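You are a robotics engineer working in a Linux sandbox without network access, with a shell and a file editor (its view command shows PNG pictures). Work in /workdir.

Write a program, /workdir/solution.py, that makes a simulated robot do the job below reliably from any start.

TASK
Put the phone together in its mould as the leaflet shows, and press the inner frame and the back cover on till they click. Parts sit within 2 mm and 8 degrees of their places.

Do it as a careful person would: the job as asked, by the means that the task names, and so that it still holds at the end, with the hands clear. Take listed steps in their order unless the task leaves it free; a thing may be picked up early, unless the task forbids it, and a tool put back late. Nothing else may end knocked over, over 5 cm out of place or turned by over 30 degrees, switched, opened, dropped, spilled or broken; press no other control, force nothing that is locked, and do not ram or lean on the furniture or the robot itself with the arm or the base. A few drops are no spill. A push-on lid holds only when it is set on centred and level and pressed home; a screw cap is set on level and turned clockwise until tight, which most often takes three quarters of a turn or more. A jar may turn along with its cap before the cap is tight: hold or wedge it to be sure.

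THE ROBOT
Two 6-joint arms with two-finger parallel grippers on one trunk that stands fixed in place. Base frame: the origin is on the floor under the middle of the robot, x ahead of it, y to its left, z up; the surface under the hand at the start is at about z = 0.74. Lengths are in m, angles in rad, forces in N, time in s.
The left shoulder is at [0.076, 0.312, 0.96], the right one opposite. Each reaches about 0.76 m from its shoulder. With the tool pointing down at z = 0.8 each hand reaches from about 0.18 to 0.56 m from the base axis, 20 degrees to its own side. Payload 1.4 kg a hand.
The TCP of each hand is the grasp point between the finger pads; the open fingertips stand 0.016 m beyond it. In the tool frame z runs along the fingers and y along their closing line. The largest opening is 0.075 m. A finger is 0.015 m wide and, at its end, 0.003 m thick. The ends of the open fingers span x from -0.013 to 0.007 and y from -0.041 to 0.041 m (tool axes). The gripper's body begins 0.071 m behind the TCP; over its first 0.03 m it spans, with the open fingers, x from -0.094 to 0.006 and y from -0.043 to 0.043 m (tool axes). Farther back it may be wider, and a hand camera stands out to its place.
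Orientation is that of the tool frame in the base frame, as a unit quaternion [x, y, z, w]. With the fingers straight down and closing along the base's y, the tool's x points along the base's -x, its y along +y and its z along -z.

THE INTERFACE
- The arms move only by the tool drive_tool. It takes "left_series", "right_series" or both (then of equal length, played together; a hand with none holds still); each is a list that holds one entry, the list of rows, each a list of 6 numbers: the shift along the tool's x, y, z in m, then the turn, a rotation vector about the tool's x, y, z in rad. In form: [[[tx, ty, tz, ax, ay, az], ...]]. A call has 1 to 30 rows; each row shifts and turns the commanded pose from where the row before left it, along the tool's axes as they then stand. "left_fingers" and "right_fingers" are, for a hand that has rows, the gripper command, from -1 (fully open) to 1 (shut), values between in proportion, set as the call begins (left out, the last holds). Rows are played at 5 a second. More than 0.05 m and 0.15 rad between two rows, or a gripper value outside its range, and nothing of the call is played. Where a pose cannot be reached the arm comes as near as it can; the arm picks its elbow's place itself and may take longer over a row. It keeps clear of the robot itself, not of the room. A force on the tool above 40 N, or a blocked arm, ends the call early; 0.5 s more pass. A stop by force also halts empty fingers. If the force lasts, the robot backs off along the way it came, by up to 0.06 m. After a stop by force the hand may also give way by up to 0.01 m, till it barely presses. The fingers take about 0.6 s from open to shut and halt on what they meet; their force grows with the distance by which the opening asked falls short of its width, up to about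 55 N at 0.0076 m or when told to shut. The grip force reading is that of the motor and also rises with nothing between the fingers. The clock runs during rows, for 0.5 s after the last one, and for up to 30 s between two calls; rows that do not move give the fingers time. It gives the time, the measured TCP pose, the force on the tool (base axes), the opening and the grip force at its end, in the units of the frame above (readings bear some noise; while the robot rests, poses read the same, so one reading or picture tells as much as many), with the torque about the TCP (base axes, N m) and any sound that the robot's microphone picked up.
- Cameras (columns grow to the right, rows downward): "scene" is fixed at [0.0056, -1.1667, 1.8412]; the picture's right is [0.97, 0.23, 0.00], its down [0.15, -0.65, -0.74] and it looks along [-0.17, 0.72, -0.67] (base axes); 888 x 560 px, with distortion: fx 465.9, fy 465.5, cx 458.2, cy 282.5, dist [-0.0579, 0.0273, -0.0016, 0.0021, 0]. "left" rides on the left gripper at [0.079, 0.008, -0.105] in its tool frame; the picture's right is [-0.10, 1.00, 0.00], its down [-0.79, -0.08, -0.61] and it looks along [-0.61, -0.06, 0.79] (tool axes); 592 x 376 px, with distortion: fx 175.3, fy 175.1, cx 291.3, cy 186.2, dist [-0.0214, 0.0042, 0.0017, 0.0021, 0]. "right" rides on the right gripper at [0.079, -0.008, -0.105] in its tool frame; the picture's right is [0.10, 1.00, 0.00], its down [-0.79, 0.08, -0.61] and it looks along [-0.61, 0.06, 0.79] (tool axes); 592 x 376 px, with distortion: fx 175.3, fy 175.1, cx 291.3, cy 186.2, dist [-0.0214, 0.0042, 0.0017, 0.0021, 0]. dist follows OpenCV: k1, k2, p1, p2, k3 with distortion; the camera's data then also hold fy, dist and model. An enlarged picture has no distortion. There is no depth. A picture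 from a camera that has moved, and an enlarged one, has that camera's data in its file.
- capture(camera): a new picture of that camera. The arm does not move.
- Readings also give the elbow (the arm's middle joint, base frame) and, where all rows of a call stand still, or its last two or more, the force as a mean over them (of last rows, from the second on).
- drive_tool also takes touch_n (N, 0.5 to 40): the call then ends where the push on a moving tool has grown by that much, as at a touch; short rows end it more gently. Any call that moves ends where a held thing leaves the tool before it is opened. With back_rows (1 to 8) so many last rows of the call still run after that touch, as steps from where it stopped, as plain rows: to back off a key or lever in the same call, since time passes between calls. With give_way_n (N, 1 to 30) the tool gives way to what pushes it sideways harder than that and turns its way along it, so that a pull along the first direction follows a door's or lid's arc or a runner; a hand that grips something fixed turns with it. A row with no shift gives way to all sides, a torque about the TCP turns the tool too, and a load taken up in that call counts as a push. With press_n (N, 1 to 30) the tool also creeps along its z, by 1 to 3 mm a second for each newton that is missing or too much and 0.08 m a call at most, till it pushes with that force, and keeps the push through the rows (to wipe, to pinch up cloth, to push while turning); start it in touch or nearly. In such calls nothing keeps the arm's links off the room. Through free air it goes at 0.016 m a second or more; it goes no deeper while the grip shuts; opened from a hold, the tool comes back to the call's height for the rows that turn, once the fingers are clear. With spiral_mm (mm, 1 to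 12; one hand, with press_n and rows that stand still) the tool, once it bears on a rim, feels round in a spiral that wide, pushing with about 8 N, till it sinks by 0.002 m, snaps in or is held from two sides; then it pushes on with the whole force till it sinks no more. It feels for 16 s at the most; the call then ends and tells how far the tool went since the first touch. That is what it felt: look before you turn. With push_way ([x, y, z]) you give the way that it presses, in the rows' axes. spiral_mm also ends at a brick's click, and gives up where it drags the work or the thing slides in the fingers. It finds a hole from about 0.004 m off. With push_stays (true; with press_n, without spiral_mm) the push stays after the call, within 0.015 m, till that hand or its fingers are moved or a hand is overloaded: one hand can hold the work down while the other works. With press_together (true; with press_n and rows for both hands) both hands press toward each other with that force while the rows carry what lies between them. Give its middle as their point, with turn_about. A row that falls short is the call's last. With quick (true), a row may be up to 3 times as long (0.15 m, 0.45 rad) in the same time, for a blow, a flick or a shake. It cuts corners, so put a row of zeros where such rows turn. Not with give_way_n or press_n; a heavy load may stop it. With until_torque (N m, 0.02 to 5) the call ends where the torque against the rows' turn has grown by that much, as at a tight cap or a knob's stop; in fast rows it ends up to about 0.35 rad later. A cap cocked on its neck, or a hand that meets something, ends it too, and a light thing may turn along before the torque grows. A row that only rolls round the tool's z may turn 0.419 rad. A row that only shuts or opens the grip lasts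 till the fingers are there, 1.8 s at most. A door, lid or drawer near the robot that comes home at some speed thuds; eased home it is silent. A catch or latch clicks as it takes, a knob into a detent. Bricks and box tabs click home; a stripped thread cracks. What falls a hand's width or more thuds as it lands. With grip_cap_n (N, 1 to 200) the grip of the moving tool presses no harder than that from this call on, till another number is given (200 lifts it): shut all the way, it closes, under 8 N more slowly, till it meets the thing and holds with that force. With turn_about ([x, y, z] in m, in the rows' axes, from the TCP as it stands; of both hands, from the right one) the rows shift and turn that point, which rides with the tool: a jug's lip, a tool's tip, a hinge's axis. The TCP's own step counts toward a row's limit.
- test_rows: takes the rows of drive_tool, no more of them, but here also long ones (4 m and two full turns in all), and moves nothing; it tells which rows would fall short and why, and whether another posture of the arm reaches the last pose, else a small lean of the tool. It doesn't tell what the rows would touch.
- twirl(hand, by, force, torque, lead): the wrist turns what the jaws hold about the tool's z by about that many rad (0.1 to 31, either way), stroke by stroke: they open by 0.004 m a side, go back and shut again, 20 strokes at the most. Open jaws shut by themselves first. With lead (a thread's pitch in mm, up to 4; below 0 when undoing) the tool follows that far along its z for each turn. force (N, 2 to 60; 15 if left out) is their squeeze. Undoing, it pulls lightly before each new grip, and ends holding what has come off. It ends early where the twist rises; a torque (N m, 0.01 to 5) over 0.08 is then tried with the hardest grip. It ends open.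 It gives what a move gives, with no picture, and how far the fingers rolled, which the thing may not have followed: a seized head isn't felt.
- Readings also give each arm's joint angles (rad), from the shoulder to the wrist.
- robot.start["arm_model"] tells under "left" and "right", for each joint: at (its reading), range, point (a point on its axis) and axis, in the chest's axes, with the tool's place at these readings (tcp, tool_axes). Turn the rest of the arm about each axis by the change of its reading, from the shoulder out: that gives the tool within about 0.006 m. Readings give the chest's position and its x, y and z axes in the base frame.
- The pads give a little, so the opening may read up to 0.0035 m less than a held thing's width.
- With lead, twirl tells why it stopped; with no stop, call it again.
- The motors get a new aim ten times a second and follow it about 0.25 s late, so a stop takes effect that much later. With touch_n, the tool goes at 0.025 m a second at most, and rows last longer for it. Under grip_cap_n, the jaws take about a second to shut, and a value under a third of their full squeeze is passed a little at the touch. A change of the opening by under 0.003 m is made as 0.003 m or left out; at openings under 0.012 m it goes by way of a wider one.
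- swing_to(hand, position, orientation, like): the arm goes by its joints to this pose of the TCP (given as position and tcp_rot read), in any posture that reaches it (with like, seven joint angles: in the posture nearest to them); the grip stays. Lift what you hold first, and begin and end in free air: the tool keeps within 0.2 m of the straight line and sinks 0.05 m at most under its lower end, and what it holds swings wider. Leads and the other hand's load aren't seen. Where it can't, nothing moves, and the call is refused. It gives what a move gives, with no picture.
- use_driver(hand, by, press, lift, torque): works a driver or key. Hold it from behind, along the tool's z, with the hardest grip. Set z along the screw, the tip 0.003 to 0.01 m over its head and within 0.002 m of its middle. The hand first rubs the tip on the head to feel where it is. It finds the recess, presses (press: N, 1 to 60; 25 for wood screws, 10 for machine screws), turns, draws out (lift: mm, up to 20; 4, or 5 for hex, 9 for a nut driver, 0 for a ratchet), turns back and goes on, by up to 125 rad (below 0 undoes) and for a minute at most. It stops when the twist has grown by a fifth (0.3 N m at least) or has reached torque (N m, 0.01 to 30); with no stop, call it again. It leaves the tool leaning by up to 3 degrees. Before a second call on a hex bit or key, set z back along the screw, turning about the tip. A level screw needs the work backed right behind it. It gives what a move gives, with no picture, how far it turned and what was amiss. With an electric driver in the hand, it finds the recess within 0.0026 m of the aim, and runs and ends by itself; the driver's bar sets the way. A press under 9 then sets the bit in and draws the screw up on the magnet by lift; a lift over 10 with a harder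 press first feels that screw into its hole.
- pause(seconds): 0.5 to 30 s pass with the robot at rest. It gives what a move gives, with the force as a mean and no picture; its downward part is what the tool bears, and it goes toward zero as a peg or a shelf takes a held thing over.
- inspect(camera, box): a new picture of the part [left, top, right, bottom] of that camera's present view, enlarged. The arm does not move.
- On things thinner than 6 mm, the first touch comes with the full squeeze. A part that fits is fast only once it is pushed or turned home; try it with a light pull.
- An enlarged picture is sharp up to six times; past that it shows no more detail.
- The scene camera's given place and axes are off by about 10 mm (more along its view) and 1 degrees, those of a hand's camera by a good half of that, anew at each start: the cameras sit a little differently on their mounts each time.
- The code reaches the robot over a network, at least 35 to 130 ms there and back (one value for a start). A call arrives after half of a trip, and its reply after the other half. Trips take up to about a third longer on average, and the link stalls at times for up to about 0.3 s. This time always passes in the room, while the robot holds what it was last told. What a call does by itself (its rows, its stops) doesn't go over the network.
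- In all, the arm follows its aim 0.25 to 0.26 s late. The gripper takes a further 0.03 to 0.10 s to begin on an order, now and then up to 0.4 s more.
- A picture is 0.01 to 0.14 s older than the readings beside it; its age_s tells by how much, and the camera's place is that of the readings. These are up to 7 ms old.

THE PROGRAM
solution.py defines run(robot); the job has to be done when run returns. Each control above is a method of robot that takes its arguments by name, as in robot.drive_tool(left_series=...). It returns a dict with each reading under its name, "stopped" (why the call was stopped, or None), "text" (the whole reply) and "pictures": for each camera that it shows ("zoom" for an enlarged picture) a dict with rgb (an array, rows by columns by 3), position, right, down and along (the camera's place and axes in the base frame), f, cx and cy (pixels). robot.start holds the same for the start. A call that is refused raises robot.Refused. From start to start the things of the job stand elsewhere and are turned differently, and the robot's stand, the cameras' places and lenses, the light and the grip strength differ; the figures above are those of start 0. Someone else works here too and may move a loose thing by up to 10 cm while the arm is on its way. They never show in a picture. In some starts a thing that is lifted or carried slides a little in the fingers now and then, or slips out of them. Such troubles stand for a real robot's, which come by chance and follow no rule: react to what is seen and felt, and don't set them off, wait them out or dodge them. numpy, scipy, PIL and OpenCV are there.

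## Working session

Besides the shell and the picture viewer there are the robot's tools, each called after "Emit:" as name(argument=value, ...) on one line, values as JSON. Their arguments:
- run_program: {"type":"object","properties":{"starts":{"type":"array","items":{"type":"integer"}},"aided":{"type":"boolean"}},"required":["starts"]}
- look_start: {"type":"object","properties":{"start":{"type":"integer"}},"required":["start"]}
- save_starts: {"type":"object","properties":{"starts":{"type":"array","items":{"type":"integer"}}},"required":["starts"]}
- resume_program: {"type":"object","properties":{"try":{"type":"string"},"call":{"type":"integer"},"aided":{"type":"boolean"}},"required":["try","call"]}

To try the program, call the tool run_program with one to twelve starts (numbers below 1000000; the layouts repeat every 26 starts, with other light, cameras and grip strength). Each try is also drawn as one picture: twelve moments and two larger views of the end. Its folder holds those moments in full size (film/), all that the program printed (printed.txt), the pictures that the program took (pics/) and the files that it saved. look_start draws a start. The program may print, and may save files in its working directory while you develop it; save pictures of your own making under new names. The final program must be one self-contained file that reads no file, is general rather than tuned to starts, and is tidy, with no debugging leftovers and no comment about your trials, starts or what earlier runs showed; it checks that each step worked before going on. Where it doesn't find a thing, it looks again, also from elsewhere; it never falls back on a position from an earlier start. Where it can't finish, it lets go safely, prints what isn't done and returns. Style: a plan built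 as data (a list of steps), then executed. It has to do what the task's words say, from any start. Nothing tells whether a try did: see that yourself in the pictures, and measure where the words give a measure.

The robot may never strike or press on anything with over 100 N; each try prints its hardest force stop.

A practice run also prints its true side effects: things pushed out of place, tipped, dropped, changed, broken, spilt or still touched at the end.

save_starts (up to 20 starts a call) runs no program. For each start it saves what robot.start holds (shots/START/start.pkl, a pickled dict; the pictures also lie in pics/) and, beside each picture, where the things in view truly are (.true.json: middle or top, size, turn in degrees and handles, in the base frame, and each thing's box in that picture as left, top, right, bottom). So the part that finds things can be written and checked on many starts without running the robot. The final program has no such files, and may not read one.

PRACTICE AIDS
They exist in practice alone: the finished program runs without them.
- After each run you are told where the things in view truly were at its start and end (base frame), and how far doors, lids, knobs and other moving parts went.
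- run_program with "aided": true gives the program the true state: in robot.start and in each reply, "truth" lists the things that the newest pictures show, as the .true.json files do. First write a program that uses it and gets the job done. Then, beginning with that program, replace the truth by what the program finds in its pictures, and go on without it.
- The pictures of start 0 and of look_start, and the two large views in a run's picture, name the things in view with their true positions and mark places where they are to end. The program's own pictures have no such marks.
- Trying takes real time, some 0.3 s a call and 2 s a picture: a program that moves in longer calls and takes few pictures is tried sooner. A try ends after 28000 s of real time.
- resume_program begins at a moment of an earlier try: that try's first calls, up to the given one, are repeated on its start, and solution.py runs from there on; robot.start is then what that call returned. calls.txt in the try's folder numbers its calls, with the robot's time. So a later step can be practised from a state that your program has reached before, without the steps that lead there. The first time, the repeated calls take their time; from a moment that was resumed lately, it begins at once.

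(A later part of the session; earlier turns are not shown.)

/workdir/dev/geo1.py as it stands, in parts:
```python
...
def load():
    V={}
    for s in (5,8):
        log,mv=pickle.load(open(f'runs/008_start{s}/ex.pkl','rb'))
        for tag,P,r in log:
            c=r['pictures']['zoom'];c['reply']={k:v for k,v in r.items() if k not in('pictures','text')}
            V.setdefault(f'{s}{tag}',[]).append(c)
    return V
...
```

```bash
cd /workdir; mkdir -p src; cat > src/00_head.py <<'E'
"""Puts the phone together in its mould, in the order of the leaflet.

The arms' readings are too coarse for pockets with 0.3 mm of play, so every pose that matters is
measured by fitting edge models of the mould, the parts and the fingers to hand camera pictures.
Lengths are in mm and angles in rad. The work frame has its origin in the middle of the mould's
plate, x toward the camera end and z up.
"""
import itertools
from dataclasses import dataclass, field

import cv2
import numpy as np
from scipy.ndimage import gaussian_filter1d
from scipy.spatial.transform import Rotation

DEG = np.pi / 180


# ---------------------------------------------------------------- poses as 4 x 4 matrices

def pose(shift=(0, 0, 0), turn=(0, 0, 0)):
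    T = np.eye(4)
    T[:3, :3] = cv2.Rodrigues(np.array(turn, float))[0]
    T[:3, 3] = shift
    return T


def flat(x, y, z, yaw=0.0):
    return pose((x, y, z), (0, 0, yaw))


def from_axes(axes, origin):
    u, _, vt = np.linalg.svd(np.array(axes, float).T)
    T = np.eye(4)
    T[:3, :3], T[:3, 3] = u @ vt, origin
    return T


def inv(T):
    S = np.eye(4)
    S[:3, :3] = T[:3, :3].T
    S[:3, 3] = -T[:3, :3].T @ T[:3, 3]
    return S


def carry(T, points):
    return np.asarray(points, float) @ T[:3, :3].T + T[:3, 3]


def twist(T):
    """The shift and the rotation vector of a pose."""
    return np.r_[T[:3, 3], Rotation.from_matrix(T[:3, :3]).as_rotvec()]


def yaw_of(T):
    return np.arctan2(T[1, 0], T[0, 0])


def wrap(angle, period=2 * np.pi):
    return (angle + period / 2) % period - period / 2


def unit(v):
    return v / np.maximum(np.linalg.norm(v, axis=-1, keepdims=True), 1e-9)

E
cat > src/10_edges.py <<'E'

# ---------------------------------------------------------------- edge models

# How the colour changes on leaving a shape, as weights of red, green and blue.
DARK, BRIGHT, WARM, GREEN = range(4)
CUES = np.array([[1 / 3, 1 / 3, 1 / 3], [-1 / 3, -1 / 3, -1 / 3], [-0.6, 0, 0.5], [0, -1, 1]], np.float32)


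@dataclass
class Edges:
    """Samples along outlines. Each has three corners of its cross-section, of which the
    outermost as seen from the camera makes the edge."""
    corners: np.ndarray
    normals: np.ndarray
    cues: np.ndarray

    def __add__(self, other):
        return Edges(*(np.concatenate(pair) for pair in zip(vars(self).values(), vars(other).values())))

    def __getitem__(self, keep):
        return Edges(self.corners[keep], self.normals[keep], self.cues[keep])

    def moved(self, T):
        return Edges(carry(T, self.corners), self.normals @ T[:3, :3].T, self.cues)

    def seen_from(self, eye):
        outward = np.einsum("nkc,nc->nk", unit(self.corners - eye), self.normals)
        return self.corners[np.arange(len(outward)), outward.argmax(1)]


def edges(points, normals, section, cue):
    """section: (outward offset, height) of the corners of the outline's cross-section."""
    section = np.array((list(section) * 3)[:3], float)
    normals = np.c_[normals, np.zeros(len(normals))]
    corners = np.c_[points, np.zeros(len(points))][:, None] + normals[:, None] * section[None, :, :1]
    corners[..., 2] = section[:, 1]
    return Edges(corners, normals, np.full(len(points), cue))


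def line(a, b, normal, section, cue, step=1.5):
    count = max(2, int(np.hypot(b[0] - a[0], b[1] - a[1]) / step) + 1)
    return edges(np.linspace(a, b, count), np.tile(normal, (count, 1)), section, cue)


def rect(x, y, w, h, section, cue, trim=0.8, step=1.5, sides="NSEW", hole=False):
    found = []
    for side in sides:
        n = np.array({"N": (0, 1), "S": (0, -1), "E": (1, 0), "W": (-1, 0)}[side], float)
        middle = np.array([x, y]) + n * (w / 2, h / 2)
        half = np.abs(n[::-1]) * (w / 2 - trim, h / 2 - trim)
        found.append(line(middle - half, middle + half, -n if hole else n, section, cue, step))
    return join(found)


def disc(x, y, diameter, section, cue, count=20):
    a = np.arange(count) * 2 * np.pi / count
    normals = np.c_[np.cos(a), np.sin(a)]
    return edges((x, y) + normals * diameter / 2, normals, section, cue)


def join(items):
    items = list(items)
    return sum(items[1:], items[0])


def block(x, y, w, h, z0, z1):
    """A box as half-spaces: rows (n, d) with n . p + d <= 0 inside."""
    return np.array([[1, 0, 0, -x - w / 2], [-1, 0, 0, x - w / 2], [0, 1, 0, -y - h / 2],
                     [0, -1, 0, y - h / 2], [0, 0, 1, -z1], [0, 0, -1, z0]], float)


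def placed(solids, T):
    back = inv(T)
    return [solid @ back for solid in solids]


def hidden(points, eye, solids, margin=0.3):
    """Which points have one of the convex solids between them and the eye."""
    rays = eye - points
    blocked = np.zeros(len(points), bool)
    for solid in solids:
        height = points @ solid[:, :3].T + solid[:, 3] - margin
        rate = rays @ solid[:, :3].T
        t = -height / np.where(np.abs(rate) < 1e-9, 1e-9, rate)
        enter = np.where(rate < 0, t, 0).max(1).clip(0)
        leave = np.where(rate >= 0, t, 1).min(1)
        blocked |= enter < leave
    return blocked


# ---------------------------------------------------------------- fitting models to pictures

class Picture:
    """A picture without distortion; points are given in the camera's frame."""

    def __init__(self, data):
        self.f, self.centre = data["f"], np.array([data["cx"], data["cy"]])
        self.rgb = np.asarray(data["rgb"], np.float32)
        self.size = np.array(self.rgb.shape[1::-1])

    def project(self, points):
        return self.centre + self.f * points[..., :2] / np.maximum(points[..., 2:], 1e-3)

    def shows(self, points, border=0.0):
        uv = self.project(points)
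        return (points[..., 2] > 20) & (uv >= border).all(-1) & (uv <= self.size - 1 - border).all(-1)

    def sample(self, uv):
        flat_uv = uv.reshape(len(uv), -1, 2).astype(np.float32)
        colours = cv2.remap(self.rgb, flat_uv, None, cv2.INTER_LINEAR, borderMode=cv2.BORDER_REPLICATE)
        return colours.reshape(uv.shape[:-1] + (3,))


class Probe:
    """The colour steps across a model's edges in one picture, within reach (mm) of where they are due."""
    STEP = 0.5

    def __init__(self, picture, points, normals, cues, T, reach, up=(0, 0, 1)):
        inside = picture.shows(carry(T, points), 4)
        self.picture, self.index = picture, np.flatnonzero(inside)
        self.points = points = points[inside]
        if not len(points):
            return
        normals, cues = normals[inside], cues[inside]
        seen = carry(T, points)
        self.uv = picture.project(seen)
        along = unit(picture.project(carry(T, points + 0.1 * np.cross(normals, up))) - self.uv)
        across = along[:, ::-1] * (1, -1)
        outward = picture.project(carry(T, points + 0.1 * normals)) - self.uv
        self.across = across * np.sign((outward * across).sum(1, keepdims=True))
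        self.scale = picture.f / seen[:, 2]
        self.reach = np.maximum(reach * self.scale, 1.5)
        count = int(np.ceil((min(self.reach.max(), 120) + 3) / self.STEP))
        self.offsets = np.arange(-count, count + 1) * self.STEP
        spots = self.uv[:, None] + self.offsets[:, None] * self.across[:, None]
        colours = sum(picture.sample(spots + k * along[:, None]) for k in (-2, -1, 0, 1, 2)) / 5
        rise = gaussian_filter1d(np.einsum("nkc,nc->nk", colours, CUES[cues]), 1.3, axis=1, order=1, mode="nearest")
        self.rise = rise / self.STEP
        self.contrast = self.rise / (gaussian_filter1d(colours.mean(2), 4, axis=1, mode="nearest") + 15)
        self.contrast[((spots < 1) | (spots > picture.size - 2)).any(2)] = 0

    def matches(self):
        """For each sample the offset (px) of the best step, and whether there is a clear one."""
        rows = np.arange(len(self.points))
        peak = np.zeros_like(self.rise, bool)
        peak[:, 1:-1] = (self.rise[:, 1:-1] > self.rise[:, :-2]) & (self.rise[:, 1:-1] >= self.rise[:, 2:])
        away = np.abs(self.offsets) / self.reach[:, None]
        worth = np.where(peak & (away <= 1), np.minimum(self.contrast, 0.25) * (1 - 0.5 * away), 0)
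        best = worth.argmax(1).clip(1, len(self.offsets) - 2)
        before, at, after = (self.rise[rows, best + k] for k in (-1, 0, 1))
        fine = np.clip((before - after) / np.minimum(2 * (before - 2 * at + after), -1e-6), -0.5, 0.5)
        return self.offsets[best] + fine * self.STEP, (worth[rows, best] > 0.02) & (at > 1.5)

    def slopes(self, T):
        """How far (px) each sample moves across its edge with a shift or turn of the model in its own frame."""
        seen = carry(T, self.points)
        towards = np.c_[self.across, -(self.across * seen[:, :2]).sum(1) / seen[:, 2]] * (self.picture.f / seen[:, 2:])
        towards = towards @ T[:3, :3]
        return np.c_[towards, np.cross(self.points, towards)]

    def support(self, T, moves, blur):
        """For each small move of the model (rows of twists), how well its samples then lie on steps."""
        width = max(1, int(round(blur * np.median(self.scale) / self.STEP))) * 2 + 1
        worth = cv2.dilate(np.minimum(self.contrast / 0.08, 1).clip(0).astype(np.float32), np.ones((1, width), np.uint8))
        worth -= worth.mean(1, keepdims=True)
        columns = np.rint((moves @ self.slopes(T).T - self.offsets[0]) / self.STEP).astype(int)
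        return worth[np.arange(len(self.points)), columns.clip(0, len(self.offsets) - 1)].sum(1)


@dataclass
class Fit:
    T: np.ndarray
    share: float = 0.0
    count: int = 0
    spread: np.ndarray = field(default_factory=lambda: np.full(6, np.inf))


def probes(pictures, model, T, solids, reach):
    """solids: what may hide the model, in the camera's frame."""
    points = model.seen_from(inv(T)[:3, 3])
    free = ~hidden(carry(T, points), np.zeros(3), solids)
    made = [Probe(p, points[free], model.normals[free], model.cues[free], T, reach) for p in pictures]
    return [p for p in made if len(p.points)]


def search(pictures, model, T, solids, reach, turn=0.0, cell=0.5):
    """Shifts the model in its own plane, and turns it, to where most of its edges are met."""
    radius = np.linalg.norm(model.corners[:, 0, :2], axis=1).max()
    steps = np.arange(-reach, reach + cell / 2, cell)
    turns = np.linspace(-turn, turn, 2 * int(turn * radius / cell / 2) + 1) if turn * radius > 2 * cell else [0.0]
    moves = np.array([(x, y, 0, 0, 0, a) for x in steps for y in steps for a in turns])
    thinned = model[::max(1, len(model.cues) // 350)]
    found = probes(pictures, thinned, T, solids, 1.5 * reach + turn * radius)
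    if not found:
        return T
    best = moves[sum(p.support(T, moves, 0.7 * cell) for p in found).argmax()]
    return T @ pose(best[:3], best[3:])


def fit(pictures, model, T, solids, doubt, reaches=(1.2, 0.7, 0.4), prior=None):
    """Refines the pose T of a model in the camera's frame. doubt: how far it may lie from the prior pose
    (T if none is given), along and about the model's axes."""
    prior = T if prior is None else prior
    stiffness = np.diag(1 / np.array(doubt, float) ** 2)
    result = Fit(T)
    for reach in reaches:
        found = probes(pictures, model, T, solids, reach)
        if not found:
            return Fit(T)
        offsets, clear = (np.concatenate(x) for x in zip(*(p.matches() for p in found)))
        slopes = np.concatenate([p.slopes(T) for p in found])
        scale = np.concatenate([p.scale for p in found])
        noise = np.hypot(0.3, 0.1 * scale)
        strayed, move = twist(inv(prior) @ T), np.zeros(6)
        for width in (reach, reach / 2, reach / 3, reach / 4, reach / 4):
            miss = (offsets - slopes @ move) / np.maximum(width * scale, 0.5)
            weights = clear / (1 + miss ** 2) ** 2 / noise ** 2 / 4
            normal = slopes.T @ (slopes * weights[:, None]) + stiffness
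            move = np.linalg.solve(normal, slopes.T @ (weights * offsets) - stiffness @ strayed)
        T = T @ pose(move[:3], move[3:])
        met = clear & (np.abs(offsets - slopes @ move) < np.maximum(0.2 * scale, 0.7))
        result = Fit(T, met.mean(), int(met.sum()), np.sqrt(np.diag(np.linalg.inv(normal))))
    return result


def top_view(pictures, T, box, z, scale):
    """The plane at height z of the frame T as seen from above; box is (x0, y0, x1, y1). Unseen places are NaN."""
    x, y = np.meshgrid(np.arange(box[0], box[2], 1 / scale), np.arange(box[1], box[3], 1 / scale))
    points = carry(T, np.dstack([x, y, np.full_like(x, z)]))
    view = np.full(x.shape + (3,), np.nan, np.float32)
    for picture in sorted(pictures, key=lambda p: p.f):
        inside = picture.shows(points, 1)
        view[inside] = picture.sample(picture.project(points))[inside]
    return view

E
cat > src/20_models.py <<'E'

# ---------------------------------------------------------------- the phone

FLOOR, RIB_TOP, RIM_TOP, GUIDE_TOP, MAT, PEDESTAL = 2.0, 3.8, 4.5, 10.0, -10.0, -3.0
PLAY = 0.3

# Middle and size of the part that each pocket takes, and the sides on which its rib stands free.
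POCKETS = {
    "logic board": (45, -11, 30, 39, "NE"), "charging board": (-59, 16.5, 24, 28, "S"),
    "large camera": (63.5, 21, 15, 15, "SW"), "small camera": (45, 21, 11, 11, "NSEW"),
    "earpiece": (67.5, -21, 8.5, 15, "N"), "selfie camera": (67.5, -3.5, 8, 8, "NS"),
    "motor": (-59, -4.7, 10, 10, "EW"), "loudspeaker": (-59, -21.5, 24, 19, "N"),
    "battery": (-8, 0, 70, 56, ""),
}
CORNERS = list(itertools.product((-1, 1), repeat=2))
GUIDES = [solid for a, b in CORNERS for solid in (block(69 * a, 37.3 * b, 24.6, 6, 0, GUIDE_TOP),
                                                  block(78.3 * a, 28.8 * b, 6, 23, 0, GUIDE_TOP))]


def mould_edges():
    wall = [(0, 0), (0, GUIDE_TOP)]
    found = [rect(0, 0, 184, 102, [(-0.87, -0.2), (-0.1, -0.97)], WARM, trim=8, step=2.5)]
    for a, b in CORNERS:
        found += [line((58 * a, 40.3 * b), (79 * a, 40.3 * b), (0, b), wall, DARK, 2),
                  line((81.3 * a, 18.5 * b), (81.3 * a, 38 * b), (a, 0), wall, DARK, 2),
                  line((56.7 * a, 37.3 * b), (56.7 * a, 39.5 * b), (-a, 0), wall, DARK, 1),
                  line((78.3 * a, 17.4 * b), (80.5 * a, 17.4 * b), (0, -b), wall, DARK, 1)]
    return join(found)


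def chassis_edges():
    found = [rect(-8, 16 * side, 60, 9, [(0, FLOOR + 0.05)], BRIGHT, step=2) for side in (-1, 1)]
    found.append(rect(0, 0, 150, 68, [(0, 0), (0, RIM_TOP - 0.8), (-0.7, RIM_TOP - 0.1)], DARK, trim=20, step=2.5))
    for x, y, w, h, free_sides in POCKETS.values():
        w, h, step = w + 2 * PLAY, h + 2 * PLAY, 1.2 + w / 40
        found.append(rect(x, y, w, h, [(0, FLOOR), (0, FLOOR + 1.3), (-0.6, RIB_TOP)], DARK, 1.2, step, hole=True))
        if free_sides:
            found.append(rect(x, y, w, h, [(1, FLOOR), (1, RIB_TOP)], DARK, 0.5, step, free_sides))
    return join(found)


MOULD, CHASSIS = mould_edges(), chassis_edges()

E
cat > dev/common.py <<'E'
import glob,pickle,sys,time
import numpy as np
np.set_printoptions(precision=2,suppress=True,linewidth=220)
def source(upto=99): return ''.join(open(f).read() for f in sorted(glob.glob('/workdir/src/*.py')) if int(f.split('/')[-1][:2])<=upto)
exec(compile(source(),'src','exec'),globals())
def read_cam(c): return from_axes([c['right'],c['down'],c['along']],1000*np.array(c['position']))
def loadex(path,pre=''):
    V={}
    log,mv=pickle.load(open(path,'rb'))
    for tag,P,r in log:
        c=r['pictures']['zoom'];c['reply']={k:v for k,v in r.items() if k not in('pictures','text')}
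        V.setdefault(pre+tag,[]).append(c)
    return V
def draw(p,model,T,solids=(),col=(255,0,0),im=None,k=2):
    if im is None: im=cv2.resize(p.rgb.astype(np.uint8),None,fx=k,fy=k,interpolation=cv2.INTER_CUBIC)
    P=carry(T,model.seen_from(inv(T)[:3,3]));P=P[~hidden(P,np.zeros(3),solids)&p.shows(P)]
    for u in p.project(P):
        cv2.circle(im,tuple(np.rint(((u+.5)*k-.5)*16).astype(int).tolist()),14,col,-1,cv2.LINE_AA,4)
    return im
def sheet(ims,out,cols=3):
    h=max(i.shape[0] for i in ims);w=max(i.shape[1] for i in ims);W=np.zeros((h*((len(ims)+cols-1)//cols),w*cols,3),np.uint8)
    for k,i in enumerate(ims): W[k//cols*h:k//cols*h+i.shape[0],k%cols*w:k%cols*w+i.shape[1]]=np.nan_to_num(i).clip(0,255)
    cv2.imwrite(out,W[...,::-1])
E
cat > dev/t1.py <<'E'
from common import *
V={**loadex('runs/008_start5/ex.pkl','5'),**loadex('runs/008_start8/ex.pkl','8')}
TM=flat(393,-15,753,-np.pi/2)
old=pickle.load(open('dev/poses2.pkl','rb'))
out={};corr={}
for tag,cs in V.items():
    if 'F' in tag: continue
    pics=[Picture(c) for c in cs];Tr=read_cam(cs[0])
    t0=time.time()
    T=inv(Tr)@TM
    wide=[min(pics,key=lambda p:p.f)]
    if tag[:2] in corr: T=inv(corr[tag[:2]])@T
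    T=search(wide,MOULD,T,[],20,6*DEG,2.0)
    f=fit(wide,MOULD,T,[],[30,30,20,.05,.05,.2],(5,3,1.5))
    f=fit(pics,MOULD+CHASSIS,f.T,[],[30,30,20,.05,.05,.2],(0.8,.5,.4))
    corr.setdefault(tag[:2],inv(Tr)@TM@inv(f.T))
    out[tag]=f.T
    d=twist(inv(Tr)@TM@inv(f.T))
    print(tag,round(f.share,2),f.count,f.spread*[1,1,1,57,57,57],d*[1,1,1,57,57,57],inv(f.T)[:3,3]-old[tag][1] if tag in old else '',round(time.time()-t0,2))
pickle.dump(out,open('dev/poses3.pkl','wb'))
E
python3 dev/t1.py
```

```text
5r1 0.94 1839 [0.02 0.01 0.03 0.06 0.04 0.01] [10.37  5.81  7.27  1.29 -4.93  4.77] [ 0.18  0.24 -0.37] 0.1
5r2 0.97 2033 [0.02 0.01 0.03 0.06 0.04 0.01] [ 3.12  0.5   3.7   1.4  -3.85  5.7 ] [-0.01  0.17 -0.39] 0.08
5r3 0.95 1888 [0.02 0.01 0.03 0.06 0.04 0.01] [ 2.63 -8.58 -0.81  0.85 -3.05  6.33] [-0.12  0.05 -0.43] 0.06
5r4 0.88 1731 [0.01 0.01 0.04 0.07 0.04 0.01] [  9.99 -16.66  -2.91  -0.04  -2.41   6.79] [-0.1  -0.08 -0.44] 0.07
5r5 0.9 1814 [0.01 0.01 0.04 0.06 0.03 0.01] [ 20.69 -18.66  -0.47  -1.57  -2.65   6.59] [-0.07 -0.23 -0.36] 0.06
5r6 0.34 431 [0.17 0.06 0.14 0.12 0.1  0.05] [ 14.62 -15.11  -0.49  -1.83  -2.36   6.21]  0.05
5r7 0.16 180 [0.32 0.09 0.22 0.24 0.09 0.11] [11.31 -5.59 -4.72 -0.09 -1.59  6.84]  0.04
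5r8 0.27 302 [0.48 0.14 0.37 0.24 0.11 0.08] [12.33 -8.86 15.58 -2.28 -2.86  6.33]  0.05
5r9 0.41 660 [0.46 0.28 0.37 0.16 0.11 0.08] [ 2.7  -1.59  2.61 -0.4  -1.08  5.39]  0.05
5r10 0.4 698 [0.15 0.14 0.18 0.1  0.07 0.06] [19.54 -2.59 -1.16  0.49 -4.99  5.5 ]  0.06
5r11 0.83 916 [0.17 0.11 0.15 0.07 0.05 0.04] [ 7.52 -0.91  0.29  0.95 -2.86  6.  ]  0.04
5r12 0.87 945 [0.09 0.03 0.09 0.08 0.04 0.03] [ 5.04 -0.51  1.16  0.76 -3.11  6.17]  0.04
5r13 0.84 494 [0.11 0.02 0.2  0.23 0.1  0.02] [ 7.3   3.48  1.2   1.81 -4.14  5.48]  0.02
5l14 0.96 1989 [0.02 0.01 0.03 0.05 0.04 0.01] [-0.97  1.79  4.04 -0.92 -0.35  0.13] [-0.07  0.25 -0.37] 0.06
5l15 0.84 1533 [0.02 0.01 0.04 0.06 0.04 0.01] [-4.13  2.33  4.99 -0.06  0.72  0.85] [ 0.18  0.07 -0.37] 0.06
5l16 0.92 1826 [0.02 0.01 0.03 0.05 0.04 0.01] [-4.19  4.1   4.08  0.5   0.71  0.86] [ 0.19 -0.14 -0.36] 0.07
5l17 0.23 263 [0.19 0.07 0.16 0.17 0.12 0.07] [-5.25  5.78  3.59  0.2   0.88  1.4 ]  0.05
5l18 0.74 836 [0.19 0.05 0.18 0.14 0.06 0.04] [-4.79  6.02  3.23  0.15  0.92  1.4 ]  0.07
5l19 0.59 1030 [0.33 0.21 0.31 0.18 0.1  0.06] [-7.34  7.4  -0.27  0.55  1.67  1.82]  0.06
5l20 0.77 980 [0.06 0.09 0.11 0.08 0.07 0.05] [-3.57  4.85  1.84  0.64  0.82  1.32]  0.06
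5l21 0.79 888 [0.19 0.13 0.19 0.08 0.07 0.05] [-2.86  0.52  1.09 -1.11  0.02  0.66]  0.06
5l22 0.91 1032 [0.07 0.03 0.09 0.08 0.05 0.03] [-2.06  1.23  2.44 -1.24  0.01  0.46]  0.06
5l23 0.89 685 [0.09 0.02 0.12 0.12 0.06 0.02] [-3.44  0.84  2.45 -1.26 -0.12  0.65]  0.04
5l24 0.98 525 [0.05 0.02 0.11 0.18 0.09 0.02] [-1.97  0.91  2.31 -1.19  0.01  0.41]  0.04
8r1 0.96 1921 [0.02 0.01 0.03 0.05 0.03 0.01] [-1.12 -5.7   0.12 -2.15 -0.95  3.18] [ 0.18  0.19 -0.35] 0.09
8r2 0.97 2063 [0.02 0.01 0.03 0.05 0.04 0.01] [ 3.37 -7.96  0.45 -2.49 -2.44  2.14] [-0.07  0.2  -0.37] 0.13
8r3 0.95 1908 [0.02 0.01 0.03 0.06 0.03 0.01] [ 7.04 -5.82  0.03 -1.51 -3.48  1.32] [-0.19  0.24 -0.32] 0.09
8r4 0.92 1737 [0.01 0.01 0.04 0.06 0.04 0.01] [ 8.08 -1.02  0.87  0.19 -3.77  1.07] [-0.16 -0.09 -0.4 ] 0.08
8r5 0.93 1883 [0.01 0.01 0.03 0.06 0.03 0.01] [ 5.76  3.48  0.34  1.54 -3.08  1.63] [-0.16 -0.2  -0.32] 0.09
8r6 0.49 737 [0.13 0.05 0.14 0.11 0.11 0.05] [ 5.96  2.59 -1.68  0.8  -3.21  0.97]  0.07
8r7 0.21 236 [0.3  0.12 0.24 0.24 0.11 0.1 ] [ 5.31  1.17 -2.23  0.63 -3.16  0.9 ]  0.06
8r8 0.65 737 [0.26 0.06 0.21 0.14 0.07 0.05] [ 6.42  3.47 -1.51  0.93 -3.43  0.98]  0.05
8r9 0.32 491 [0.61 0.33 0.37 0.21 0.1  0.09] [  7.27 -27.84  11.04  -4.36  -0.93   5.23]  0.04
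8r10 0.56 969 [0.14 0.13 0.17 0.09 0.08 0.06] [-3.54 -0.79 -2.   -0.57 -0.7   1.88]  0.06
8r11 0.62 686 [0.28 0.17 0.24 0.12 0.07 0.06] [-7.9   1.42  0.94 -0.05 -0.02  1.77]  0.05
8r12 0.44 483 [0.11 0.04 0.12 0.12 0.05 0.03] [-4.93 -9.5   3.58 -2.47 -0.46  3.5 ]  0.05
8r13 0.55 363 [0.15 0.03 0.21 0.23 0.09 0.04] [-7.29 -6.31  6.2  -1.03  0.32  3.75]  0.03
8l14 0.96 2079 [0.02 0.01 0.03 0.06 0.04 0.01] [ 6.97  4.9  -6.34  0.33 -0.44  2.29] [ 0.01  0.24 -0.41] 0.08
8l15 0.8 1627 [0.01 0.01 0.04 0.07 0.04 0.01] [  9.73  -5.88 -11.89   0.5   -2.32   0.66] [ 0.14 -0.11 -0.4 ] 0.07
8l16 0.87 1803 [0.02 0.01 0.03 0.05 0.04 0.02] [  4.44  -8.94 -11.5   -0.59  -2.81   0.27] [ 0.14 -0.18 -0.37] 0.07
8l17 0.29 331 [0.23 0.07 0.19 0.18 0.11 0.05] [  9.27  -2.79 -10.73  -0.68  -3.03   0.54]  0.04
8l18 0.55 612 [0.25 0.09 0.24 0.18 0.09 0.05] [  6.38  -3.31 -10.02  -0.78  -2.21   0.98]  0.04
8l19 0.26 514 [0.52 0.35 0.48 0.22 0.18 0.12] [14.89 15.43 -0.72 -0.7  -1.88  1.55]  0.05
8l20 0.76 971 [0.08 0.13 0.14 0.1  0.08 0.06] [  4.8   -5.55 -14.14  -0.3   -2.32   0.51]  0.05
8l21 0.63 713 [0.31 0.2  0.29 0.12 0.11 0.07] [ -0.98   5.11 -13.05   0.86  -0.26   1.76]  0.05
8l22 0.56 638 [0.11 0.06 0.17 0.13 0.09 0.04] [ -4.04   3.7  -12.4   -0.07   0.44   2.19]  0.06
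8l23 0.46 504 [0.1  0.02 0.13 0.15 0.08 0.03] [ -5.5    8.64 -11.83   1.54   0.05   2.7 ]  0.05
8l24 0.96 669 [0.04 0.02 0.09 0.12 0.08 0.02] [ 9.53  1.88 -8.64  1.04 -0.88  2.24]  0.05
```

```bash
cd /workdir; cat > src/30_kin.py <<'E'

# ---------------------------------------------------------------- kinematics

class Chain:
    """The six joints of an arm, as its readings describe them."""
    JOINTS = [0, 1, 3, 4, 5, 6]

    def __init__(self, start, side):
        model = start["arm_model"][side]
        chest = pose(1000 * np.array(start["chest position"]))
        self.zero = np.array(model["at"])[self.JOINTS]
        self.low, self.high = np.array(model["range"])[self.JOINTS].T
        self.points = carry(chest, 1000 * np.array(model["point"])[self.JOINTS])
        self.axes = unit(np.array(model["axis"])[self.JOINTS])
        self.tool = chest @ from_axes(model["tool_axes"], 1000 * np.array(model["tcp"]))

    def links(self, q):
        T, frames = np.eye(4), []
        for point, axis, angle in zip(self.points, self.axes, q - self.zero):
            step = pose(turn=axis * angle)
            step[:3, 3] = point - step[:3, :3] @ point
            T = T @ step
            frames.append(T)
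        return np.array(frames)

    def forward(self, q):
        return self.links(q)[-1] @ self.tool

    def with_slopes(self, q):
        """The tool's pose, and its shift and turn (base axes) for each joint."""
        frames = self.links(q)
        T = frames[-1] @ self.tool
        axes = np.einsum("nij,nj->ni", frames[:, :3, :3], self.axes)
        points = np.einsum("nij,nj->ni", frames[:, :3, :3], self.points) + frames[:, :3, 3]
        return T, np.r_[np.cross(axes, T[:3, 3] - points).T, axes.T]

    def guess(self, T):
        """A posture with the elbow up from which to solve for T."""
        out = T[:2, 3] - self.points[0, :2]
        bearing, way = np.arctan2(out[1], out[0]), np.sign(self.axes[0, 2])
        return np.array([bearing * way, 0.9, 1.2, 1.0, np.pi / 2, wrap(bearing - yaw_of(T) - np.pi) * way])

    def solve(self, goal, q=None):
        """Joint angles for a tool pose, or None if it is out of reach."""
        q = self.guess(goal) if q is None else np.array(q, float)
        weights = np.array([1, 1, 1, 200, 200, 200])
        for _ in range(25):
            T, slopes = self.with_slopes(q)
            turn = cv2.Rodrigues(goal[:3, :3] @ T[:3, :3].T)[0].ravel()
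            miss = np.r_[goal[:3, 3] - T[:3, 3], turn] * weights
            if np.abs(miss).max() < 0.005:
                return q
            slopes = slopes * weights[:, None]
            step = np.linalg.solve(slopes.T @ slopes + np.eye(6), slopes.T @ miss)
            q = q + step / max(1, np.abs(step).max() / 0.4)
        return None

    def room(self, q):
        """How far (rad) a posture is from the joints' ends and from a stretched elbow."""
        return -1.0 if q is None else min((q - self.low).min(), (self.high - q).min(), q[2] - 0.3)

E
cat > dev/t2.py <<'E'
from common import *
from scipy.optimize import least_squares
V={**loadex('runs/008_start5/ex.pkl','5'),**loadex('runs/008_start8/ex.pkl','8')}
TM=flat(393,-15,753,-np.pi/2)
P=pickle.load(open('dev/poses3.pkl','rb'))
good='5r1 5r2 5r3 5r4 5r5 5l14 5l15 5l16 8r1 8r2 8r3 8r4 8r5 8l14 8l15 8l16 5r11 5r12 5r13 5l18 5l20 5l21 5l22 5l23 5l24 8r8 8l20 8l24'.split()
def read_tool(r,h):
    T=pose(1000*np.array(r[h+'_position']));T[:3,:3]=Rotation.from_quat(r[h+'_tcp_rot']).as_matrix();return T
out={}
for s in '58':
  st=pickle.load(open(f'shots/{s}/start.pkl','rb'))
  for h in('right','left'):
    ch=Chain(st,h);tags=[t for t in V if t[:2]==s+h[0]]
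    D={}
    for t in tags:
        c=V[t][0];r=c['reply'];Tt=read_tool(r,h);q=ch.solve(Tt,np.array(r[h+'_joint angles'])[ch.JOINTS]);D[t]=(q,read_cam(c),Tt)
    print('mounts',np.std([twist(inv(inv(D[tags[0]][2])@D[tags[0]][1])@inv(d[2])@d[1]) for d in D.values()],0)*[1,1,1,57,57,57], 'q-reading',np.abs([D[t][0]-np.array(V[t][0]['reply'][h+'_joint angles'])[ch.JOINTS] for t in tags]).max(0)*57.3)
    def pred(x,t):
        q,Tc,_=D[t];T,J=ch.with_slopes(q);lever=J[2]/400
        d=x[:6].copy();d[1:5]+=x[12:16]*lever[1:5]
        return ch.forward(q+d)@inv(T)@Tc@pose(x[6:9],x[9:12])
    sig=np.r_[[.02]*5,.08,[4]*3,[.01]*3,[.02]*4,[10,10,3,.02]]
    G=lambda x:TM@flat(*x[16:20])
    for it in range(3):
        use=[t for t in tags if t in good]
        def res(x): return np.concatenate([twist(P[t]@inv(G(x))@pred(x,t))*[2,2,2,400,400,400] for t in use]+[x/sig])
        x=least_squares(res,np.zeros(20),x_scale=sig,loss='soft_l1').x
        for t in tags:
            pics=[Picture(c) for c in V[t]];T=inv(pred(x,t))@G(x)
            T=search(pics,MOULD,T,[],4,0,1.0)
            f=fit(pics,MOULD,T,[],[3,3,3,.01,.01,.01],(2,1))
            f=fit(pics,MOULD+CHASSIS,f.T,[],[30,30,20,.05,.05,.2],(0.8,.5,.4));P[t]=f.T
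            if f.share>0.6 and t not in good: good.append(t)
            if it==2: print(t,round(f.share,2),twist(P[t]@inv(G(x))@pred(x,t))*[1,1,1,57,57,57],D[t][0])
    print(x[:6]*57,x[6:9],x[9:12]*57,x[12:16]*57,x[16:])
    out[s+h[0]]=x
pickle.dump(P,open('dev/poses4.pkl','wb'))
E
python3 dev/t2.py
```

```text
Traceback (most recent call last):
  File "/workdir/dev/t2.py", line 16, in <module>
    c=V[t][0];r=c['reply'];Tt=read_tool(r,h);q=ch.solve(Tt,np.array(r[h+'_joint angles'])[ch.JOINTS]);D[t]=(q,read_cam(c),Tt)
                              ~~~~~~~~~^^^^^
  File "/workdir/dev/t2.py", line 8, in read_tool
    T=pose(1000*np.array(r[h+'_position']));T[:3,:3]=Rotation.from_quat(r[h+'_tcp_rot']).as_matrix();return T
                         ~^^^^^^^^^^^^^^^
KeyError: 'right_position'
```

```bash
cd /workdir; python3 -c "
import pickle
log,mv=pickle.load(open('runs/008_start5/ex.pkl','rb'))
print({k:v for k,v in log[0][2].items() if k!='pictures'})
print(log[0][2]['pictures']['zoom'].keys())
print(mv[3])
"
```

```text
{'stopped': None, 'text': '1.75 times; it has an f, cx and cy of its own', '1.75 times; it has an f, cx and cy of its own': ''}
dict_keys(['position', 'right', 'down', 'along', 'f', 'cx', 'cy', 'age_s', 'rgb'])
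('right', array([ 0.428, -0.015,  0.815]), array([0., 1., 0., 0.]), {'stopped': None, 'time_s': 8.8, 'left_position': [0.2725, 0.3524, 0.965], 'left_tcp_rot': [-0.001, 1.0, 0.007, -0.006], 'left_force': [2.8, 1.1, 1.0], 'left_mean force': [3.52, 1.95, 1.17], 'left_moment': [-0.03, -0.06, -0.03], 'left_grip_width': 0.075, 'left_gripper_force': 0.0, 'left_joint angles': [-0.192, -0.03, 0.0, 1.915, 1.264, 1.587, -0.19], 'left_elbow': [0.0718, 0.3022, 1.2241], 'right_position': [0.432, -0.015, 0.8195], 'right_tcp_rot': [0.008, 1.0, 0.008, 0.008], 'right_force': [-6.8, -5.2, 0.4], 'right_mean force': [-8.45, -6.76, -0.18], 'right_moment': [0.05, -0.07, -0.03], 'right_grip_width': 0.075, 'right_gripper_force': 0.0, 'right_joint angles': [0.599, 1.045, 0.0, 0.892, 1.182, 1.567, 0.614], 'right_elbow': [0.2648, -0.1601, 1.092], "right joints allow a turn about the tool's z of": [1.396, -2.793], 'chest position': [0.0001, -0.0001, 0.9601], 'chest axes': [[1.0, 0.0, 0.0], [0.0, 1.0, 0.0], [0.0, 0.0, 1.0]]})
```

```bash
cd /workdir; python3 - <<'E'
s=open('dev/t2.py').read()
s=s.replace("c=V[t][0];r=c['reply'];Tt=read_tool(r,h);q=ch.solve(Tt,np.array(r[h+'_joint angles'])[ch.JOINTS]);D[t]=(q,read_cam(c),Tt)","c=V[t][0];Tt=read_cam(c)@inv(mount);q=ch.solve(Tt);D[t]=(q,read_cam(c),Tt)")
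s=s.replace("    D={}\n","    D={};mount=inv(ch.tool)@read_cam(st['pictures'][h]);print(np.round(mount,4).tolist())\n")
s='\n'.join(l for l in s.split('\n') if "print('mounts'" not in l)
open('dev/t2.py','w').write(s)
E
python3 dev/t2.py
```

```text
[[0.0966, -0.7871, -0.6092, 79.364], [0.9953, 0.0767, 0.0587, -7.3308], [0.0005, -0.612, 0.7908, -104.3588], [0.0, 0.0, 0.0, 1.0]]
5r1 0.94 [ 0.2  -0.37  0.15  0.03  0.06 -0.04] [0.52 0.78 1.38 0.98 1.56 1.39]
5r2 0.97 [ 0.33 -0.   -0.1   0.21  0.13 -0.07] [0.6  1.05 0.89 1.18 1.57 0.61]
5r3 0.95 [0.48 0.91 0.07 0.07 0.3  0.04] [ 0.71  1.18  0.62  1.32  1.57 -0.06]
5r4 0.88 [-0.05  1.71 -0.21 -0.48  0.08 -0.1 ] [ 0.83  1.05  0.94  1.18  1.57 -0.73]
5r5 0.9 [-0.58  2.21 -0.4  -0.42 -0.23 -0.34] [ 0.89  0.8   1.4   0.96  1.57 -1.46]
5r6 0.34 [ 1.87  0.8  -1.54  0.02 -0.6  -0.02] [ 0.63  0.39  2.06  0.71  1.57 -1.3 ]
5r7 0.16 [ 3.49 -2.19  0.35 -0.31 -1.04 -0.51] [ 0.51  0.29  2.2   0.67  1.57 -1.41]
5r8 0.65 [ 0.58 -0.19 -2.73  0.09 -0.02  0.26] [ 0.51  0.5   1.87  0.75  1.57 -1.41]
5r9 0.61 [ 0.19 -2.29  0.36  0.02  0.03  0.26] [ 0.41  0.84  1.27  1.02  1.58 -1.52]
5r10 0.76 [-1.63  1.04  0.14 -0.01 -0.05  0.23] [0.39 0.52 1.87 0.78 1.57 0.38]
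5r11 0.83 [-1.61  0.02  0.21 -0.   -0.18  0.13] [0.24 0.48 1.93 0.75 1.58 0.24]
5r12 0.86 [-0.09 -0.56  0.2   0.38 -0.04 -0.11] [0.27 0.69 1.55 0.89 1.57 0.27]
5r13 0.94 [ 0.1  -2.5   0.02 -0.29 -0.06 -0.17] [0.27 1.05 0.86 1.21 1.57 0.27]
[-0.73 -1.17  0.76  0.9  -1.54  6.  ] [ 0.42 -5.37  1.58] [-0.5   0.03  0.08] [-1.08  0.43  0.77 -0.01] [-5.34 -6.03  0.19 -0.  ]
[[-0.0982, -0.787, -0.6091, 79.1829], [0.9952, -0.0772, -0.0607, 7.2329], [0.0007, -0.6121, 0.7908, -105.4723], [0.0, 0.0, 0.0, 1.0]]
5l14 0.96 [-0.72 -0.31 -0.92 -0.1  -0.09  0.04] [0.61 1.03 0.93 1.17 1.57 0.96]
5l15 0.84 [-0.12  1.96 -0.76 -0.29  0.02  0.23] [ 0.87  1.2   0.65  1.31  1.57 -0.69]
5l16 0.92 [ 1.32  2.5  -0.47 -0.1   0.11  0.29] [ 0.93  0.9   1.22  1.05  1.57 -1.42]
5l17 0.23 [ 0.24  0.66 -0.55  0.07  0.04 -0.17] [ 0.65  0.41  2.04  0.71  1.57 -1.28]
5l18 0.74 [ 0.01  0.   -0.51  0.12 -0.03 -0.19] [ 0.62  0.59  1.72  0.81  1.57 -1.3 ]
5l19 0.67 [-0.36 -1.38  0.11  0.05 -0.09 -0.23] [ 0.46  0.89  1.17  1.06  1.57 -1.46]
5l20 0.77 [-0.3  -0.24  0.79 -0.32 -0.05  0.02] [ 0.63  1.21  0.54  1.33  1.41 -1.29]
5l21 0.79 [ 0.6   0.04  1.04 -0.01  0.01 -0.12] [0.42 0.53 1.86 0.77 1.56 0.41]
5l22 0.91 [ 0.09 -0.41 -0.07  0.13  0.02  0.09] [0.42 0.72 1.5  0.91 1.56 0.42]
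5l23 0.89 [ 2.09 -0.14  0.38  0.21  0.23 -0.04] [0.34 1.1  0.76 1.26 1.56 0.34]
5l24 0.98 [-0.44  0.45  0.45  0.09 -0.04 -0.03] [0.59 1.23 0.49 1.26 1.66 0.58]
[-0.03 -0.41  0.49 -1.26  0.45 -0.6 ] [-3.04  6.01  0.54] [0.08 0.1  0.25] [-0.4   0.66  0.44 -0.65] [ 0.67  4.44  1.86 -0.  ]
[[0.0974, -0.7873, -0.6089, 78.9411], [0.9952, 0.077, 0.0596, -7.2137], [-0.0, -0.6118, 0.791, -105.2182], [0.0, 0.0, 0.0, 1.0]]
8r1 0.96 [ 0.81 -0.26 -0.17  0.03  0.08 -0.01] [0.53 0.79 1.39 0.98 1.57 1.4 ]
8r2 0.97 [ 0.42  0.3  -0.45  0.12  0.17 -0.05] [0.6  1.06 0.88 1.2  1.57 0.61]
8r3 0.95 [ 0.46  0.84  0.18 -0.06  0.25  0.02] [ 0.71  1.18  0.64  1.31  1.57 -0.06]
8r4 0.92 [ 0.13  1.34 -0.26 -0.41  0.15 -0.02] [ 0.82  1.05  0.93  1.18  1.57 -0.74]
8r5 0.93 [-0.53  1.83 -0.53 -0.32 -0.18 -0.31] [ 0.88  0.8   1.4   0.97  1.57 -1.46]
8r6 0.49 [ 0.9   0.64 -0.48  0.08 -0.4   0.09] [ 0.63  0.39  2.06  0.71  1.57 -1.29]
8r7 0.21 [ 1.27  1.15 -0.82  0.29 -0.34  0.17] [ 0.52  0.29  2.21  0.66  1.57 -1.4 ]
8r8 0.65 [ 0.25 -0.2  -1.23  0.18 -0.03  0.18] [ 0.51  0.5   1.88  0.75  1.57 -1.41]
8r9 0.68 [ 0.3  -2.71  1.26 -0.03  0.14  0.48] [ 0.4   0.83  1.29  1.01  1.58 -1.52]
8r10 0.7 [-1.3   0.11  0.72 -0.07 -0.06  0.21] [0.39 0.51 1.87 0.77 1.57 0.39]
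8r11 0.84 [-1.24 -0.05  0.35 -0.01 -0.23  0.04] [0.24 0.47 1.94 0.75 1.57 0.25]
8r12 0.86 [-0.08 -0.59 -0.19  0.11 -0.12 -0.16] [0.28 0.68 1.57 0.88 1.57 0.28]
8r13 0.93 [-0.33 -0.61  0.61  0.22 -0.12 -0.2 ] [0.28 1.04 0.87 1.21 1.57 0.28]
[ 0.24 -0.99  0.35 -1.61  1.53  3.06] [-3.61 -1.11 -0.71] [-0.25 -0.12  0.11] [-0.85  0.6   0.75  0.19] [-1.69  7.84  0.26  0.  ]
[[-0.0977, -0.7875, -0.6086, 79.1112], [0.9952, -0.0771, -0.0599, 7.3344], [0.0003, -0.6115, 0.7912, -105.8059], [0.0, 0.0, 0.0, 1.0]]
8l14 0.96 [-0.36 -0.33 -1.33  0.17 -0.08  0.01] [0.61 1.04 0.91 1.18 1.57 0.96]
8l15 0.39 [-0.32  8.18  2.6   1.18 -0.18  0.01] [ 0.86  1.22  0.62  1.34  1.57 -0.7 ]
8l16 0.87 [-0.29  1.81 -1.75 -0.3   0.3   0.46] [ 0.92  0.9   1.22  1.05  1.57 -1.42]
8l17 0.29 [-1.76 -2.87 -1.89 -0.19  0.56  0.3 ] [ 0.65  0.41  2.03  0.71  1.57 -1.28]
8l18 0.55 [ 0.51 -2.04 -2.58  0.06 -0.27 -0.22] [ 0.62  0.6   1.71  0.82  1.57 -1.3 ]
8l19 0.65 [-0.34 -2.66 -1.07  0.12 -0.13 -0.18] [ 0.46  0.89  1.16  1.07  1.57 -1.45]
8l20 0.76 [ 0.05 -0.24  0.94 -0.3  -0.09  0.  ] [ 0.63  1.21  0.53  1.33  1.42 -1.29]
8l21 0.81 [ 0.85  0.05  0.52 -0.07  0.35 -0.04] [0.42 0.53 1.85 0.78 1.56 0.4 ]
8l22 0.92 [-0.09  0.02  0.    0.29  0.18  0.2 ] [0.42 0.73 1.49 0.91 1.56 0.41]
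8l23 0.91 [ 1.8  -0.09 -0.01  0.28  0.4   0.11] [0.34 1.11 0.74 1.27 1.56 0.34]
8l24 0.96 [-0.44  0.75  0.18 -0.13 -0.1  -0.14] [0.59 1.23 0.5  1.25 1.65 0.57]
[-0.32 -0.41 -0.81  2.22 -0.22 -2.28] [-1.1  -2.37 -7.85] [-0.58 -0.08  0.03] [-0.4  -0.11 -0.35 -1.31] [ 0.62 -5.56  1.15  0.  ]
```

```bash
cd /workdir; cat > dev/exhead2.py <<'E'

import pickle
np.set_printoptions(precision=2,suppress=True,linewidth=200)
def read_cam(c): return from_axes([c['right'],c['down'],c['along']],1000*np.array(c['position']))
def read_tool(r,h):
    T=pose(1000*np.array(r[h+'_position']));T[:3,:3]=Rotation.from_quat(r[h+'_tcp_rot']).as_matrix();return T
DOWN=pose(turn=(0,np.pi,0))
class Y:
    def __init__(s,robot,h):
        s.robot=robot;s.h=h;s.ch=Chain(robot.start,h);s.cmd=read_tool(robot.start,h);s.log=[];s.pic=robot.start['pictures'][h]
        s.mount=inv(s.cmd)@read_cam(s.pic)
    def path(s,Ts,still=1,step=30,**k):
        rows=[]
        for T in Ts:
            d=twist(inv(s.cmd)@T);n=int(max(1,np.ceil(np.linalg.norm(d[:3])/step),np.ceil(np.linalg.norm(d[3:])/.12)));A=s.cmd
            for i in range(1,n+1):
                B=A@pose(d[:3]*i/n,d[3:]*i/n);e=twist(inv(s.cmd)@B);rows.append([*map(float,e[:3]/1000),*map(float,e[3:])]);s.cmd=B
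        r=s.robot.drive_tool(**{s.h+'_series':[rows+[[0]*6]*still]},**k);s.r=r
        return r
    def zoom(s,P,z):
        c=s.pic;d=carry(inv(read_tool(s.r,s.h)@s.mount),P)
        u=c['cx']+c['f']*d[0]/d[2];v=c['cy']+c['f']*d[1]/d[2]
        w,hh=296/z,188/z;u=np.clip(u,w,592-w);v=np.clip(v,hh,376-hh)
        return s.robot.inspect(camera=s.h,box=[int(u-w),int(v-hh),int(u+w),int(v+hh)])['pictures']['zoom']
E
cat src/*.py dev/exhead2.py - > solution.py <<'E'
def run(robot):
    y=Y(robot,'right');M=np.array([393,-15,755.])
    T=flat(425,-15,825)@DOWN
    y.path([T],still=3);q0=y.ch.solve(T);log=[]
    for j in range(6):
        for d in [1,2,1.6,1.2,.8,.4,0,-.5,-1,-2,-1.6,-1.2,-.8,-.4,0,.5,1]:
            q=q0.copy();q[j]+=d*DEG*(1 if j<3 else 1.5)
            r=y.path([y.ch.forward(q)],still=2)
            log.append((j,q,{k:v for k,v in r.items() if k not in('text','pictures')},y.zoom(M,2.2)))
        y.path([T])
    pickle.dump(log,open('ex.pkl','wb'))
E
```

```text
(no output)
```

Emit:
run_program(starts=[5])

```text
start 5: the program ran to its end; ended at 133 s after 211 calls; force stops 0; side effects: none; picture: runs/009_start5/film.png
truly, at the start (base frame, m): green logic board middle [0.338, -0.165, 0.752], turned -87.0 degrees; yellow charging board middle [0.338, 0.125, 0.752], turned -94.0 degrees; large rear camera middle [0.398, -0.155, 0.753], turned -84.0 degrees; small rear camera middle [0.398, -0.215, 0.753], turned -92.0 degrees; tiny selfie camera middle [0.353, -0.22, 0.752], turned -87.0 degrees; earpiece middle [0.313, -0.22, 0.752], turned -94.0 degrees; loudspeaker middle [0.338, 0.185, 0.752], turned -84.0 degrees; vibration motor middle [0.398, 0.125, 0.752], turned -92.0 degrees; slim battery middle [0.501, -0.015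, 0.752], turned -87.0 degrees; dark blue inner frame middle [0.498, 0.133, 0.752], turned -90.0 degrees; orange back cover middle [0.498, -0.163, 0.752], turned -90.0 degrees; stripped phone chassis middle [0.393, -0.015, 0.755], turned -90.0 degrees; aluminium phone mould middle [0.393, -0.015, 0.753], turned -90.0 degrees; blue parts mat middle [0.413, -0.015, 0.745], turned -90.0 degrees; phone leaflet middle [0.673, 0.044, 0.873], turned -91.0 degrees
truly, at the end (base frame, m): green logic board middle [0.338, -0.165, 0.752], turned -87.0 degrees; yellow charging board middle [0.338, 0.125, 0.752], turned -94.0 degrees; large rear camera middle [0.398, -0.155, 0.753], turned -84.0 degrees; small rear camera middle [0.398, -0.215, 0.753], turned -92.0 degrees; tiny selfie camera middle [0.353, -0.22, 0.752], turned -87.0 degrees; earpiece middle [0.313, -0.22, 0.752], turned -94.0 degrees; loudspeaker middle [0.338, 0.185, 0.752], turned -84.0 degrees; vibration motor middle [0.398, 0.125, 0.752], turned -92.0 degrees; slim battery middle [0.501, -0.015, 0.752], turned -87.0 degrees; dark blue inner frame middle [0.498, 0.133, 0.752], turned -90.0 degrees; orange back cover middle [0.498, -0.163, 0.752], turned -90.0 degrees; stripped phone chassis middle [0.393, -0.015, 0.755], turned -90.0 degrees; aluminium phone mould middle [0.393, -0.015, 0.753], turned -90.0 degrees; blue parts mat middle [0.413, -0.015, 0.745], turned -90.0 degrees; phone leaflet middle [0.673, 0.044, 0.873], turned -91.0 degrees
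```

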